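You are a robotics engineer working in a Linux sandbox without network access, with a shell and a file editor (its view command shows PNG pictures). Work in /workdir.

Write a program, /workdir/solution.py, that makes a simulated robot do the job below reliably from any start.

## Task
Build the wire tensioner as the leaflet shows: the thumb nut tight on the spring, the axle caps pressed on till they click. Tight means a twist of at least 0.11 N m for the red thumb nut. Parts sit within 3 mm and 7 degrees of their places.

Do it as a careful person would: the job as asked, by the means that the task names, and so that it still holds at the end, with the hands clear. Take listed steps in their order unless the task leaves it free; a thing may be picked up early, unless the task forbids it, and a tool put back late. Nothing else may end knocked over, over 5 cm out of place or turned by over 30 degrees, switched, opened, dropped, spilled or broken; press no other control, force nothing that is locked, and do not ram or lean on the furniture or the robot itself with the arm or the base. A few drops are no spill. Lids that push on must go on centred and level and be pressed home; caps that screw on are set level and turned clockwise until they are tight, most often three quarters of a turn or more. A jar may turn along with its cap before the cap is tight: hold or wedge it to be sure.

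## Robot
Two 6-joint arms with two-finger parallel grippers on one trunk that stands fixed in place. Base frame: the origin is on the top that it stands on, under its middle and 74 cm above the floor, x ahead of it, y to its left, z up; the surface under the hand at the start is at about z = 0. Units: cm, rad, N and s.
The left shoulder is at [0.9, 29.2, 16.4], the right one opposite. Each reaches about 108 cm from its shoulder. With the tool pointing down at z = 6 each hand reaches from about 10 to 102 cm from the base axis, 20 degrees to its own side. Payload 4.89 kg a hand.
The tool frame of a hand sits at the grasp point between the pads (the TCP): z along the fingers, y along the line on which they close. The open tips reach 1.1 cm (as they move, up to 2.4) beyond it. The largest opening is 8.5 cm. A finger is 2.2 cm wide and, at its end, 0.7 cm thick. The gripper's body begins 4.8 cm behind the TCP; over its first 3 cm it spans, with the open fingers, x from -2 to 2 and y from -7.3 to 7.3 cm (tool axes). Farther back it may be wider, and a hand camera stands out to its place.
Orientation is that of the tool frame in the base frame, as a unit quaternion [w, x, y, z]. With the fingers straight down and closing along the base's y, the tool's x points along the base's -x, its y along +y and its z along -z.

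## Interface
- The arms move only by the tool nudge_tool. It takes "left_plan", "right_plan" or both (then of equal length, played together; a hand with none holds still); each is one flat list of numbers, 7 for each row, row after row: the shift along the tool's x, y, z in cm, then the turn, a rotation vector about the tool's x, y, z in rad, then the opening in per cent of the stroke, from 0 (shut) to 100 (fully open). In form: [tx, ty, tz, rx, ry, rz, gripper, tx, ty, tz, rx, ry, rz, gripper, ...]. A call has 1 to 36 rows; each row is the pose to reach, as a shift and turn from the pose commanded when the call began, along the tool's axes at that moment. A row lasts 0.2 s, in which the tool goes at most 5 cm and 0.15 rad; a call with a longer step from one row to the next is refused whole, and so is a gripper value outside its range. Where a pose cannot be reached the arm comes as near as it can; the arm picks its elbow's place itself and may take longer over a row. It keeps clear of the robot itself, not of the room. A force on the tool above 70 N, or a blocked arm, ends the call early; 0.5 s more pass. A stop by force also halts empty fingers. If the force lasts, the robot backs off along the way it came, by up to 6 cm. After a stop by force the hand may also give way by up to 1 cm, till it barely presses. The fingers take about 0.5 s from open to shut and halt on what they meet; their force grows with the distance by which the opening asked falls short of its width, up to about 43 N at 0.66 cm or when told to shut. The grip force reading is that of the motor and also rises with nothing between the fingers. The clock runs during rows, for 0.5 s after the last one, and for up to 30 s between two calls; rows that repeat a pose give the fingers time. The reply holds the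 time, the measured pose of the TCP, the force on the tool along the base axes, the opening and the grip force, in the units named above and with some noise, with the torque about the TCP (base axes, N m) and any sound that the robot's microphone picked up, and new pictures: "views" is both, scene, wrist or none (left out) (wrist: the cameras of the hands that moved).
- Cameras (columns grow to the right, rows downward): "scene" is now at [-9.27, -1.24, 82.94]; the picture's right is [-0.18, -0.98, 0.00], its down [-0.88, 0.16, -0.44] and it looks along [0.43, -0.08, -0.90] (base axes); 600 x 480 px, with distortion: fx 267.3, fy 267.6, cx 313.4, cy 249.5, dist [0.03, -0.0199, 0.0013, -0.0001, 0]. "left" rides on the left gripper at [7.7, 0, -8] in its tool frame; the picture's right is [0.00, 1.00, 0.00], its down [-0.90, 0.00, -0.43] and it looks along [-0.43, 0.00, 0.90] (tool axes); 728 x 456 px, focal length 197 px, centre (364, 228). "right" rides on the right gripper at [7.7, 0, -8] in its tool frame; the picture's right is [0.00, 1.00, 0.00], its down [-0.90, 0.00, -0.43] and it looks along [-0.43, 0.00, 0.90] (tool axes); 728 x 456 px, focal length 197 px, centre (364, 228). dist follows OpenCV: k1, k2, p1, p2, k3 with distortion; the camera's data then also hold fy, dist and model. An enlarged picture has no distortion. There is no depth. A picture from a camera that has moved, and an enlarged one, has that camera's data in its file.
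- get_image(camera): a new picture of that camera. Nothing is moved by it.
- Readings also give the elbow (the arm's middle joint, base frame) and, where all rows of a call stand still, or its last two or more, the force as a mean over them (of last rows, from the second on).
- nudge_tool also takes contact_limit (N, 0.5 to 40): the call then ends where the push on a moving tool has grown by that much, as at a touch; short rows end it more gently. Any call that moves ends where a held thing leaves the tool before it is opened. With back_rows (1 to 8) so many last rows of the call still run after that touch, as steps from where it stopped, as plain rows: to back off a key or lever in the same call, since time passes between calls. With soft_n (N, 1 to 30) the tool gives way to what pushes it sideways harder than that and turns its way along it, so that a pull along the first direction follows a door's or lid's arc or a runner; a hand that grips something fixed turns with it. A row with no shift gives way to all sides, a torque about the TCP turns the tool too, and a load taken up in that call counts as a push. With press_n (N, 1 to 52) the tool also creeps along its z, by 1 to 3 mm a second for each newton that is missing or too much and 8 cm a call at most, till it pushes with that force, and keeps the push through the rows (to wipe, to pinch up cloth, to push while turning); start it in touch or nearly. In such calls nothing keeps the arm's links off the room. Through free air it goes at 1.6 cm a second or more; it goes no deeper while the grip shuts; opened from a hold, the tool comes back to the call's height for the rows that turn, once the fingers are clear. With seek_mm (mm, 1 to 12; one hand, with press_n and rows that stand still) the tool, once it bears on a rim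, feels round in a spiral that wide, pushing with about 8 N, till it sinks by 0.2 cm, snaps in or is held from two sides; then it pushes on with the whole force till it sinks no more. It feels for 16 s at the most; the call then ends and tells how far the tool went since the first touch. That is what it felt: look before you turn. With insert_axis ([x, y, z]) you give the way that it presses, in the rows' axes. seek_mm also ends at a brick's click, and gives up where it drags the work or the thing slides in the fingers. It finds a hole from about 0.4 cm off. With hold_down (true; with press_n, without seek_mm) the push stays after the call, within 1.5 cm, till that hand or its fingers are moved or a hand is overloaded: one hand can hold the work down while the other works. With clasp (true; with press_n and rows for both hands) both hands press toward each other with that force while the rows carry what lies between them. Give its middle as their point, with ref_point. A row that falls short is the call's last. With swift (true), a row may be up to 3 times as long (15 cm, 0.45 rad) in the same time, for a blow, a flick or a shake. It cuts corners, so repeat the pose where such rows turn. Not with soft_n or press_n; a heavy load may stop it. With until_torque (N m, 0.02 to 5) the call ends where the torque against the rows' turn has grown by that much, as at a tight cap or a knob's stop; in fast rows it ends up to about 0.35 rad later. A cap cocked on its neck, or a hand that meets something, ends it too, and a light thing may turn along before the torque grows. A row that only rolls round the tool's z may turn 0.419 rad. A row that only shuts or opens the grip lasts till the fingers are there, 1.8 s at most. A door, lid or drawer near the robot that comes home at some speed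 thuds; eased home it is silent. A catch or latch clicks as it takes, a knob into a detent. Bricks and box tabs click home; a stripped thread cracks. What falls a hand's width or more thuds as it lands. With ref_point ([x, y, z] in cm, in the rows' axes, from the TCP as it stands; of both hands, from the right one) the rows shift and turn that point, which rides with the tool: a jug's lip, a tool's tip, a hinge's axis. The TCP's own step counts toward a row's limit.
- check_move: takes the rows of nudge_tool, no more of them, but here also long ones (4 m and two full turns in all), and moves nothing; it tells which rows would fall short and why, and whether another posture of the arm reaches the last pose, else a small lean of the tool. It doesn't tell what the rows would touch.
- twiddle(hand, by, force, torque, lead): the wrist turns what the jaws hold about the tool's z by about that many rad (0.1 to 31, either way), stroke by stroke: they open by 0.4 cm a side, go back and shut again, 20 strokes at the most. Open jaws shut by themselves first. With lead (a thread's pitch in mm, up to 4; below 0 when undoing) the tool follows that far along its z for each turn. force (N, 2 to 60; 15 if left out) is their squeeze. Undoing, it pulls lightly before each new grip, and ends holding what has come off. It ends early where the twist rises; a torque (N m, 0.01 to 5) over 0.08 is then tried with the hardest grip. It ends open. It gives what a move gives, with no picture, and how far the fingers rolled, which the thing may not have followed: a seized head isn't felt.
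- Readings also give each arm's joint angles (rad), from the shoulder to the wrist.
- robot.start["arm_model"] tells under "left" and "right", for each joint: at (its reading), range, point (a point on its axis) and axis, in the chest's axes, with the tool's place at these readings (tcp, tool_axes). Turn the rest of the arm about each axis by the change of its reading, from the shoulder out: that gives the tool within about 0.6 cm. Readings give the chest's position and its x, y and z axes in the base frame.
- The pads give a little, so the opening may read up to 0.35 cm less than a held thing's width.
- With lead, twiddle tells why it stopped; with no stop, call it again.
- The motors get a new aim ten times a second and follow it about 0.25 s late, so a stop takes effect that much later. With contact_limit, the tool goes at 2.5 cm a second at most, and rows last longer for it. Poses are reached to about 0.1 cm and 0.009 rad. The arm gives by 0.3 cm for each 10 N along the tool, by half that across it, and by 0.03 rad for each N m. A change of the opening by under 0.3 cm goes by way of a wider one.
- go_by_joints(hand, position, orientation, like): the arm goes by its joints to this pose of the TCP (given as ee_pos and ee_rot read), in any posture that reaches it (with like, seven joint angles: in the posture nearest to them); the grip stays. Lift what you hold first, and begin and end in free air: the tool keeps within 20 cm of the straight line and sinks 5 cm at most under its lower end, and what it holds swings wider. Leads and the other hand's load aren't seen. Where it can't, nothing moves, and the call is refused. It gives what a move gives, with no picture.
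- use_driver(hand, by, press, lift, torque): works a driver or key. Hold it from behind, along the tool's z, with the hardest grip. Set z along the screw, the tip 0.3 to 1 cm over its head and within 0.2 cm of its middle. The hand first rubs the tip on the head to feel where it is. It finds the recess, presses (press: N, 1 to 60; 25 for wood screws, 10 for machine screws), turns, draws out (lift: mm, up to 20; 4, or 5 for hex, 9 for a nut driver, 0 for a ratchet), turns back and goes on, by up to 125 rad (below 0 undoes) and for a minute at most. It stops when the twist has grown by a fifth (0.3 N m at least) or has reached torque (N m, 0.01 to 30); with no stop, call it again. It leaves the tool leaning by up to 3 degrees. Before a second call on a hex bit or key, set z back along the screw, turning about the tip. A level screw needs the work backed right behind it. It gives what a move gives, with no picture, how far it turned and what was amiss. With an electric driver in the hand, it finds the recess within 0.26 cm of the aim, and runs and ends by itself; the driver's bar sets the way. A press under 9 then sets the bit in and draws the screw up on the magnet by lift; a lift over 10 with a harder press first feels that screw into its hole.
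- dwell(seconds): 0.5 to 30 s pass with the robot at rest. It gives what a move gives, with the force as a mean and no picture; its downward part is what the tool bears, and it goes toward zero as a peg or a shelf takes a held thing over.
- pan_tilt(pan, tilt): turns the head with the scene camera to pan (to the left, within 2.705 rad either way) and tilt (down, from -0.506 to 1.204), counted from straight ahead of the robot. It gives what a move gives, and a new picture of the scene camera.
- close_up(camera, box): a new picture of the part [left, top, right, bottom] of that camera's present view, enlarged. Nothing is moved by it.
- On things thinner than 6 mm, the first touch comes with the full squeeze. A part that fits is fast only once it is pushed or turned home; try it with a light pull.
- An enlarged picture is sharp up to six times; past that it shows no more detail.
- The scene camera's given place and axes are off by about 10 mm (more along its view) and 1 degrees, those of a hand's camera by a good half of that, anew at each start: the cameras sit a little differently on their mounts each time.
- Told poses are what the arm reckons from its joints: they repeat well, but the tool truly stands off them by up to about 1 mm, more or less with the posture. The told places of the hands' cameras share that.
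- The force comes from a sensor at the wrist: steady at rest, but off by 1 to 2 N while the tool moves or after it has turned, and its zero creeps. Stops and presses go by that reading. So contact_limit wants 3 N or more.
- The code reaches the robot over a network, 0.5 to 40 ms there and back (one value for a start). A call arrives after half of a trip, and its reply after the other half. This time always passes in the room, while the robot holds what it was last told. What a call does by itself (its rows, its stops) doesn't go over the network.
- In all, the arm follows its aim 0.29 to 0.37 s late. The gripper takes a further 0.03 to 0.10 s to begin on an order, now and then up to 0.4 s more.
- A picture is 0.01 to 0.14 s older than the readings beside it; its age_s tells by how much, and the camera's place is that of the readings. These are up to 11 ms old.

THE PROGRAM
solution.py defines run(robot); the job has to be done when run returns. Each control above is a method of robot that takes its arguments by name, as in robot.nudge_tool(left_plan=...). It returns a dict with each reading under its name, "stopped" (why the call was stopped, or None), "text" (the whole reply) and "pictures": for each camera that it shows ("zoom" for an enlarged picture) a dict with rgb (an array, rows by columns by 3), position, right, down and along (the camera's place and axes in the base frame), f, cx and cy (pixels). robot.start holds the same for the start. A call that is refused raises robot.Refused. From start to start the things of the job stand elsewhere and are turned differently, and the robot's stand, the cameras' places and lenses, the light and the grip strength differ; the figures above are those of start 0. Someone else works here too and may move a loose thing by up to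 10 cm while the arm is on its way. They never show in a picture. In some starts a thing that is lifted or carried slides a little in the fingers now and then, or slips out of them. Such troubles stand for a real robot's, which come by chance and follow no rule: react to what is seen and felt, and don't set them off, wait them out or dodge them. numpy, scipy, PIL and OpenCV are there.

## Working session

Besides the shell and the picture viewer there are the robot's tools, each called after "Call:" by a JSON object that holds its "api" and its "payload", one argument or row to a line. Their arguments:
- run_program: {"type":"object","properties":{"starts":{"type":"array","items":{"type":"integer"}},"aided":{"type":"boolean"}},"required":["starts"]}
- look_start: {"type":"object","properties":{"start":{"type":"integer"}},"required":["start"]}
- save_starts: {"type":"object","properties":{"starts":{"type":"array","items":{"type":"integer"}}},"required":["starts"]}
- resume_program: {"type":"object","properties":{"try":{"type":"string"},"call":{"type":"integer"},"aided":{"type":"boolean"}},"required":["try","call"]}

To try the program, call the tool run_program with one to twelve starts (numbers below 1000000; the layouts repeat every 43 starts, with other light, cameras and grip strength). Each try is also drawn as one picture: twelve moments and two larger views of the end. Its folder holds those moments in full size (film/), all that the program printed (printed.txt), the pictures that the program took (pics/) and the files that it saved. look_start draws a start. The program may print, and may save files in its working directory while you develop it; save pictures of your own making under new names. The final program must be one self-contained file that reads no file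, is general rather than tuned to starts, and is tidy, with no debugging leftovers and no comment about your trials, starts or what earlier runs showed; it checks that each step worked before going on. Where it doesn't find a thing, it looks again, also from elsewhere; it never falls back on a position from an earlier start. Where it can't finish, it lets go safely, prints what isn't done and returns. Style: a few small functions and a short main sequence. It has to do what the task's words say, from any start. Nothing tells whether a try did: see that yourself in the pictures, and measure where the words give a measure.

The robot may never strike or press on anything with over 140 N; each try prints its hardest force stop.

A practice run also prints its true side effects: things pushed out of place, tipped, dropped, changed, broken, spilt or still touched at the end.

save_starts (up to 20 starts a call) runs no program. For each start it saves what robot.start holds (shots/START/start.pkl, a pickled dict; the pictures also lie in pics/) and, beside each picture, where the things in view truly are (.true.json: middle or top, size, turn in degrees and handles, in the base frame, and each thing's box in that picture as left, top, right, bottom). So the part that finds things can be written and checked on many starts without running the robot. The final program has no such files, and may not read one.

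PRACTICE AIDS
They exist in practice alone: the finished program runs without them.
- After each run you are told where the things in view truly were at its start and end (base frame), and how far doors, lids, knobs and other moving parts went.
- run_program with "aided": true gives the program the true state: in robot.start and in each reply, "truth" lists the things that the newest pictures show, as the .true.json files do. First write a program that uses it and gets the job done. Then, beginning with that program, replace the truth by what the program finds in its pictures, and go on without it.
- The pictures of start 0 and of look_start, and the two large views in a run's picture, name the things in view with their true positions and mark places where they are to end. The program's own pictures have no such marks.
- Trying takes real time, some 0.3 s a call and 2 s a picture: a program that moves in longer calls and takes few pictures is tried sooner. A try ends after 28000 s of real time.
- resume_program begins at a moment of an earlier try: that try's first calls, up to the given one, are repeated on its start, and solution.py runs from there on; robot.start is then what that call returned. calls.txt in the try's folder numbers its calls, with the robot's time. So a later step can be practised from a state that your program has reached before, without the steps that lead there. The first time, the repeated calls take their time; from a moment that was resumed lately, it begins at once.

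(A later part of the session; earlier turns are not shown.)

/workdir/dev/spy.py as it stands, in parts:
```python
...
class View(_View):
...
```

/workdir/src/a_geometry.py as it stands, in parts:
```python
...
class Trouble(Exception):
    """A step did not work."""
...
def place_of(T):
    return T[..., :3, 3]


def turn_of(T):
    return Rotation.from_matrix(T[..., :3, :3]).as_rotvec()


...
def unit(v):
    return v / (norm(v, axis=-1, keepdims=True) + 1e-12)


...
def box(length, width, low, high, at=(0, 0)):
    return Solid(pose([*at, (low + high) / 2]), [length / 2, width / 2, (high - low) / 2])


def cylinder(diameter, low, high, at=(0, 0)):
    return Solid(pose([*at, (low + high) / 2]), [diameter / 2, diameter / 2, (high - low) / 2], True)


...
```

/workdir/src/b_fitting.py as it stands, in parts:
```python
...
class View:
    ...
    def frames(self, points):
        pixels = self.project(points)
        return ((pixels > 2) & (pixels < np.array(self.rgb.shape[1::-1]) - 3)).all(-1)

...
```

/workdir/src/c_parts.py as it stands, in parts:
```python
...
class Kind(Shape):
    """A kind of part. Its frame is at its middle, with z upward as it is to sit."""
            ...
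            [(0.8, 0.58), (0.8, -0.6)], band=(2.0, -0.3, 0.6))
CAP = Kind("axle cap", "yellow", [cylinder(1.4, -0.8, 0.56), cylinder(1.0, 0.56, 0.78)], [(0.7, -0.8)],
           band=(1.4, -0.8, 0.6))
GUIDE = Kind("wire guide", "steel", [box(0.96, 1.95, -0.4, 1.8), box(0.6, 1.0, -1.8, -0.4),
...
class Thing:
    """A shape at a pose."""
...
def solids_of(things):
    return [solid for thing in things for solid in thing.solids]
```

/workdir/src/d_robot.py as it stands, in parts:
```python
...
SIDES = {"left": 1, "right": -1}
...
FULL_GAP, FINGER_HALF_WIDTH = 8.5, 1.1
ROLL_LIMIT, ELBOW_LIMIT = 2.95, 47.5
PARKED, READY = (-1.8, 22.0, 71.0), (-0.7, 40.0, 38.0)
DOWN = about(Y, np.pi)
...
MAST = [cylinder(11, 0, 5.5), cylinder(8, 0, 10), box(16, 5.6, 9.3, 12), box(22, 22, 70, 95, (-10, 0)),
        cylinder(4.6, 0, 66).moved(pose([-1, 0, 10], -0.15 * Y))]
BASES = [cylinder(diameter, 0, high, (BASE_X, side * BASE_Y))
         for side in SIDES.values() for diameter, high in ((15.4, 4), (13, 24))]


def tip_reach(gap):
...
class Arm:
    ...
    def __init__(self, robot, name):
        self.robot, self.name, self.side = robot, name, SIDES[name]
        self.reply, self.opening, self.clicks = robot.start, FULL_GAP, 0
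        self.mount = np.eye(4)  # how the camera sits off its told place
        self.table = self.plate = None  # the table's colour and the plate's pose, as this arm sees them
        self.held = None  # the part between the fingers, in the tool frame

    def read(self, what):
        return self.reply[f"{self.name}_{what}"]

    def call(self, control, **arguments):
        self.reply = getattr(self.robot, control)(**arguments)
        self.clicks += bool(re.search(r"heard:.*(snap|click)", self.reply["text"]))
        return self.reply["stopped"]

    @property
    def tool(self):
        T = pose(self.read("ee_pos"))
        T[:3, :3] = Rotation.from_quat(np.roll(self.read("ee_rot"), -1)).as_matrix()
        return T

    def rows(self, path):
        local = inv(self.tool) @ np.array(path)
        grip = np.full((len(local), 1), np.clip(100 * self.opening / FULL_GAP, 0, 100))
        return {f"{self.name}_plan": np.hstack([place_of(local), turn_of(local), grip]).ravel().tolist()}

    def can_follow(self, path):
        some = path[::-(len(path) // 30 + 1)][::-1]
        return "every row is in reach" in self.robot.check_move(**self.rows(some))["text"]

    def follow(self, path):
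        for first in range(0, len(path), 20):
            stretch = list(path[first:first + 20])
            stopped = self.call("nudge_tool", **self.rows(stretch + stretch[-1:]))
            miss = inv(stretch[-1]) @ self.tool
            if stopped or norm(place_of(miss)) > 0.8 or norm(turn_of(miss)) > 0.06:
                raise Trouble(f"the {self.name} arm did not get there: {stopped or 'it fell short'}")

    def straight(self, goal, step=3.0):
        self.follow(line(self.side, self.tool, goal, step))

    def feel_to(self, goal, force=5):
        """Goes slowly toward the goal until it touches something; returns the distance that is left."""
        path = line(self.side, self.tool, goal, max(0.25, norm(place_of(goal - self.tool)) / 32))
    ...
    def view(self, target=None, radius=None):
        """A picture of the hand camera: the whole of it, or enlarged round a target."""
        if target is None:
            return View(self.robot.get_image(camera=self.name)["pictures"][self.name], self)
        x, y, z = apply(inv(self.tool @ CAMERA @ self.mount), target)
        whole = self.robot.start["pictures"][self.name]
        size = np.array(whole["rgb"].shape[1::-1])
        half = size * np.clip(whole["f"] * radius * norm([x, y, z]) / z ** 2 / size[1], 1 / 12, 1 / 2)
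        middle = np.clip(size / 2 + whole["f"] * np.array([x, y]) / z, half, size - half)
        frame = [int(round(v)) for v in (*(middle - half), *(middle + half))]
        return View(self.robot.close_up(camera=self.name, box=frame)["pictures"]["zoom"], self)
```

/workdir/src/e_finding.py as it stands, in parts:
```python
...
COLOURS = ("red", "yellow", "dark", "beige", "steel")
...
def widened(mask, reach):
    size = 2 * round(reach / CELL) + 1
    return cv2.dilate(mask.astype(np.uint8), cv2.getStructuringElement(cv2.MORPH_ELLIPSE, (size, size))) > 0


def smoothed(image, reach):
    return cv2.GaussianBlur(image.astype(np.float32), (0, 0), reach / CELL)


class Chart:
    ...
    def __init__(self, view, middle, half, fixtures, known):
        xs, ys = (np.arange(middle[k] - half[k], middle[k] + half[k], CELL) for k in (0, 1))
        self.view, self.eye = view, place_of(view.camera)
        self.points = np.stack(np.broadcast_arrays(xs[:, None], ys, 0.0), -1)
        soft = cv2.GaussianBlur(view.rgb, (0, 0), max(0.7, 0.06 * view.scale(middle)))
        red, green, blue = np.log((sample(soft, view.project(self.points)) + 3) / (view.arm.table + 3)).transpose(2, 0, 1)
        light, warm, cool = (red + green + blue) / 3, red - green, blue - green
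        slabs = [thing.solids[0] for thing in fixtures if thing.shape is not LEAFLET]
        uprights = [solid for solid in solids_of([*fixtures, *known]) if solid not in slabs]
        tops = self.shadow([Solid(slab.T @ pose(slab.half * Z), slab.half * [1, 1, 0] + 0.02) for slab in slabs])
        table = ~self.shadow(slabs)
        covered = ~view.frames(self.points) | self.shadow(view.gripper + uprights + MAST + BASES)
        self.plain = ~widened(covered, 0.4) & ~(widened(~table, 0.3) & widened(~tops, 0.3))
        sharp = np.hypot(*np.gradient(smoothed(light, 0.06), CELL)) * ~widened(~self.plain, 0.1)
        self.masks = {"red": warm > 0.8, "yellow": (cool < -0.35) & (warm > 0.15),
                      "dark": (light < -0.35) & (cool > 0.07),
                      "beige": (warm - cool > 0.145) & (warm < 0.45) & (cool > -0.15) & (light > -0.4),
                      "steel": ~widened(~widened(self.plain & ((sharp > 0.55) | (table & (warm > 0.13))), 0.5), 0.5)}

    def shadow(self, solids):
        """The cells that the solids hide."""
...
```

View /tmp/o.png

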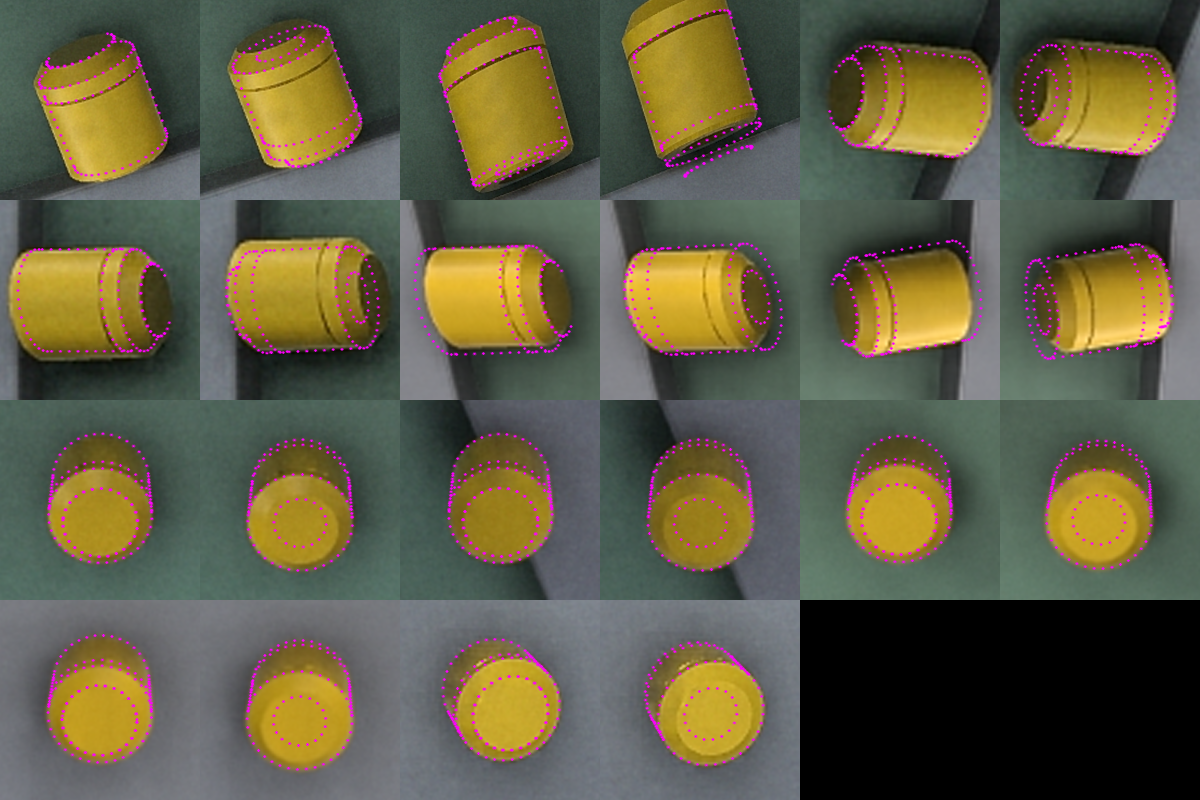

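```bash
cd /workdir && cp -r src /tmp/src_009 && python3 - <<'E'
import re
def sub(path,old,new,count=1):
    s=open(path).read(); assert s.count(old)>=1,(path,old); open(path,'w').write(s.replace(old,new) if count==0 else s.replace(old,new,count))
sub('src/c_parts.py','''CAP = Kind("axle cap", "yellow", [cylinder(1.4, -0.8, 0.56), cylinder(1.0, 0.56, 0.78)], [(0.7, -0.8)],
           band=(1.4, -0.8, 0.6))''','''CAP = Kind("axle cap", "yellow", [cylinder(1.4, -0.8, 0.56), cylinder(1.0, 0.775, 0.78)],
           [(0.7, -0.8), (1.41, 0.3)], band=(1.4, -0.8, 0.6))''')
p='src/d_robot.py'
sub(p,'(-0.7, 40.0, 38.0)','(-0.85, 40.0, 38.0)')
sub(p,'''        self.held = None  # the part between the fingers, in the tool frame
''','''        self.held, self.span = None, 0  # the part between the fingers, in the tool frame, and its width
''')
sub(p,'''        self.reply = getattr(self.robot, control)(**arguments)
''','''        try:
            self.reply = getattr(self.robot, control)(**arguments)
        except self.robot.Refused as refusal:
            raise Trouble(f"{control} was refused: {refusal}") from None
''')
sub(p,'''    def rows(self, path):
        local = inv(self.tool) @ np.array(path)
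        grip = np.full((len(local), 1), np.clip(100 * self.opening / FULL_GAP, 0, 100))
        return {f"{self.name}_plan": np.hstack([place_of(local), turn_of(local), grip]).ravel().tolist()}

    def can_follow(self, path):
        some = path[::-(len(path) // 30 + 1)][::-1]
        return "every row is in reach" in self.robot.check_move(**self.rows(some))["text"]
''','''    @property
    def load(self):
        """What it holds, in the base frame, as a list."""
        return [Thing(self.held.shape, self.tool @ self.held.T)] if self.held else []

    def rows(self, path):
        local = inv(self.tool) @ np.array(path)
        turns = turn_of(local)
        for before, turn in zip(turns, turns[1:]):
            if norm(turn - before) > np.pi:
                turn -= 2 * np.pi * unit(turn)
        grip = np.full((len(local), 1), np.clip(100 * self.opening / FULL_GAP, 0, 100))
        return {f"{self.name}_plan": np.hstack([place_of(local), turns, grip]).ravel().tolist()}

    def can_follow(self, path):
        some = path[::-(len(path) // 30 + 1)][::-1]
        try:
            return "every row is in reach" in self.robot.check_move(**self.rows(some))["text"]
        except self.robot.Refused:
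            return False
''')
sub(p,'''        if target is None:
            return View(self.robot.get_image(camera=self.name)["pictures"][self.name], self)
''','''        if target is None:
            self.call("get_image", camera=self.name)
            return View(self.reply["pictures"][self.name], self)
''')
sub(p,'''        frame = [int(round(v)) for v in (*(middle - half), *(middle + half))]
        return View(self.robot.close_up(camera=self.name, box=frame)["pictures"]["zoom"], self)
''','''        self.call("close_up", camera=self.name, box=[int(round(v)) for v in (*(middle - half), *(middle + half))])
        return View(self.reply["pictures"]["zoom"], self)
''')
sub(p,'''         for side in SIDES.values() for diameter, high in ((15.4, 4), (13, 24))]
''','''         for side in SIDES.values() for diameter, high in ((15.4, 4), (13, 24))]
FAR_CORNERS = [box(30, 40, 0, 13, (69.5, side * 58)) for side in SIDES.values()]  # outside the working area
''')
p='src/e_finding.py'
sub(p,'''        covered = ~view.frames(self.points) | self.shadow(view.gripper + uprights + MAST + BASES)
        self.plain = ~widened(covered, 0.4) & ~(widened(~table, 0.3) & widened(~tops, 0.3))
''','''        covered = ~view.frames(self.points) | self.shadow(view.gripper + MAST + BASES + FAR_CORNERS)
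        covered |= ~hull(~widened(table & ((np.hypot(warm, cool) > 0.12) | (light < -0.6)), 0.5))
        self.plain = ~widened(covered | self.shadow(uprights), 0.4) & ~(widened(~table, 0.3) & widened(~tops, 0.3))
''')
sub(p,'''def smoothed(''','''def hull(mask):
    cells = np.zeros(mask.shape, np.uint8)
    if mask.any():
        cv2.fillConvexPoly(cells, cv2.convexHull(cv2.findNonZero(mask.astype(np.uint8))), 1)
    return cells > 0


def smoothed(''')
sub(p,'''        self.masks = {"red": warm > 0.8, "yellow": (cool < -0.35) & (warm > 0.15),
''','''        self.open = {colour: self.plain for colour in COLOURS}
        for colour in ("red", "yellow"):
            alike = solids_of(thing for thing in known if thing.shape.colour == colour)
            self.open[colour] = ~widened(covered | self.shadow(alike), 0.4)
        self.masks = {"red": warm > 0.8, "yellow": (cool < -0.35) & (warm > 0.15),
''')
E
cat src/e_finding.py | sed -n 48,100p
```

```text
    cells = np.zeros(mask.shape, np.uint8)
    if mask.any():
        cv2.fillConvexPoly(cells, cv2.convexHull(cv2.findNonZero(mask.astype(np.uint8))), 1)
    return cells > 0


def smoothed(image, reach):
    return cv2.GaussianBlur(image.astype(np.float32), (0, 0), reach / CELL)


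class Chart:
    """A view laid flat on the table round a place, with masks for the parts' colours."""

    def __init__(self, view, middle, half, fixtures, known):
        xs, ys = (np.arange(middle[k] - half[k], middle[k] + half[k], CELL) for k in (0, 1))
        self.view, self.eye = view, place_of(view.camera)
        self.points = np.stack(np.broadcast_arrays(xs[:, None], ys, 0.0), -1)
        soft = cv2.GaussianBlur(view.rgb, (0, 0), max(0.7, 0.06 * view.scale(middle)))
        red, green, blue = np.log((sample(soft, view.project(self.points)) + 3) / (view.arm.table + 3)).transpose(2, 0, 1)
        light, warm, cool = (red + green + blue) / 3, red - green, blue - green
        slabs = [thing.solids[0] for thing in fixtures if thing.shape is not LEAFLET]
        uprights = [solid for solid in solids_of([*fixtures, *known]) if solid not in slabs]
        tops = self.shadow([Solid(slab.T @ pose(slab.half * Z), slab.half * [1, 1, 0] + 0.02) for slab in slabs])
        table = ~self.shadow(slabs)
        covered = ~view.frames(self.points) | self.shadow(view.gripper + MAST + BASES + FAR_CORNERS)
        covered |= ~hull(~widened(table & ((np.hypot(warm, cool) > 0.12) | (light < -0.6)), 0.5))
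        self.plain = ~widened(covered | self.shadow(uprights), 0.4) & ~(widened(~table, 0.3) & widened(~tops, 0.3))
        sharp = np.hypot(*np.gradient(smoothed(light, 0.06), CELL)) * ~widened(~self.plain, 0.1)
        self.open = {colour: self.plain for colour in COLOURS}
        for colour in ("red", "yellow"):
            alike = solids_of(thing for thing in known if thing.shape.colour == colour)
            self.open[colour] = ~widened(covered | self.shadow(alike), 0.4)
        self.masks = {"red": warm > 0.8, "yellow": (cool < -0.35) & (warm > 0.15),
                      "dark": (light < -0.35) & (cool > 0.07),
                      "beige": (warm - cool > 0.145) & (warm < 0.45) & (cool > -0.15) & (light > -0.4),
                      "steel": ~widened(~widened(self.plain & ((sharp > 0.55) | (table & (warm > 0.13))), 0.5), 0.5)}

    def shadow(self, solids):
        """The cells that the solids hide."""
        cells = np.zeros(self.points.shape[:2], np.uint8)
        for solid in solids:
            points = corners(solid, 2 + int(solid.half[2])) - self.eye
            points = points[points[:, 2] < -1]
            flat = (self.eye - points * self.eye[2] / points[:, 2:] - self.points[0, 0])[:, 1::-1]
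            if len(flat):
                cv2.fillConvexPoly(cells, cv2.convexHull(np.int32(flat * 16 / CELL)), 1, shift=4)
        return cells > 0

    def near(self, point, reach):
        return norm(self.points - point, axis=-1) < reach

    def lifted(self, point, height):
        """The point at that height on the line of sight to a point of the table."""
```

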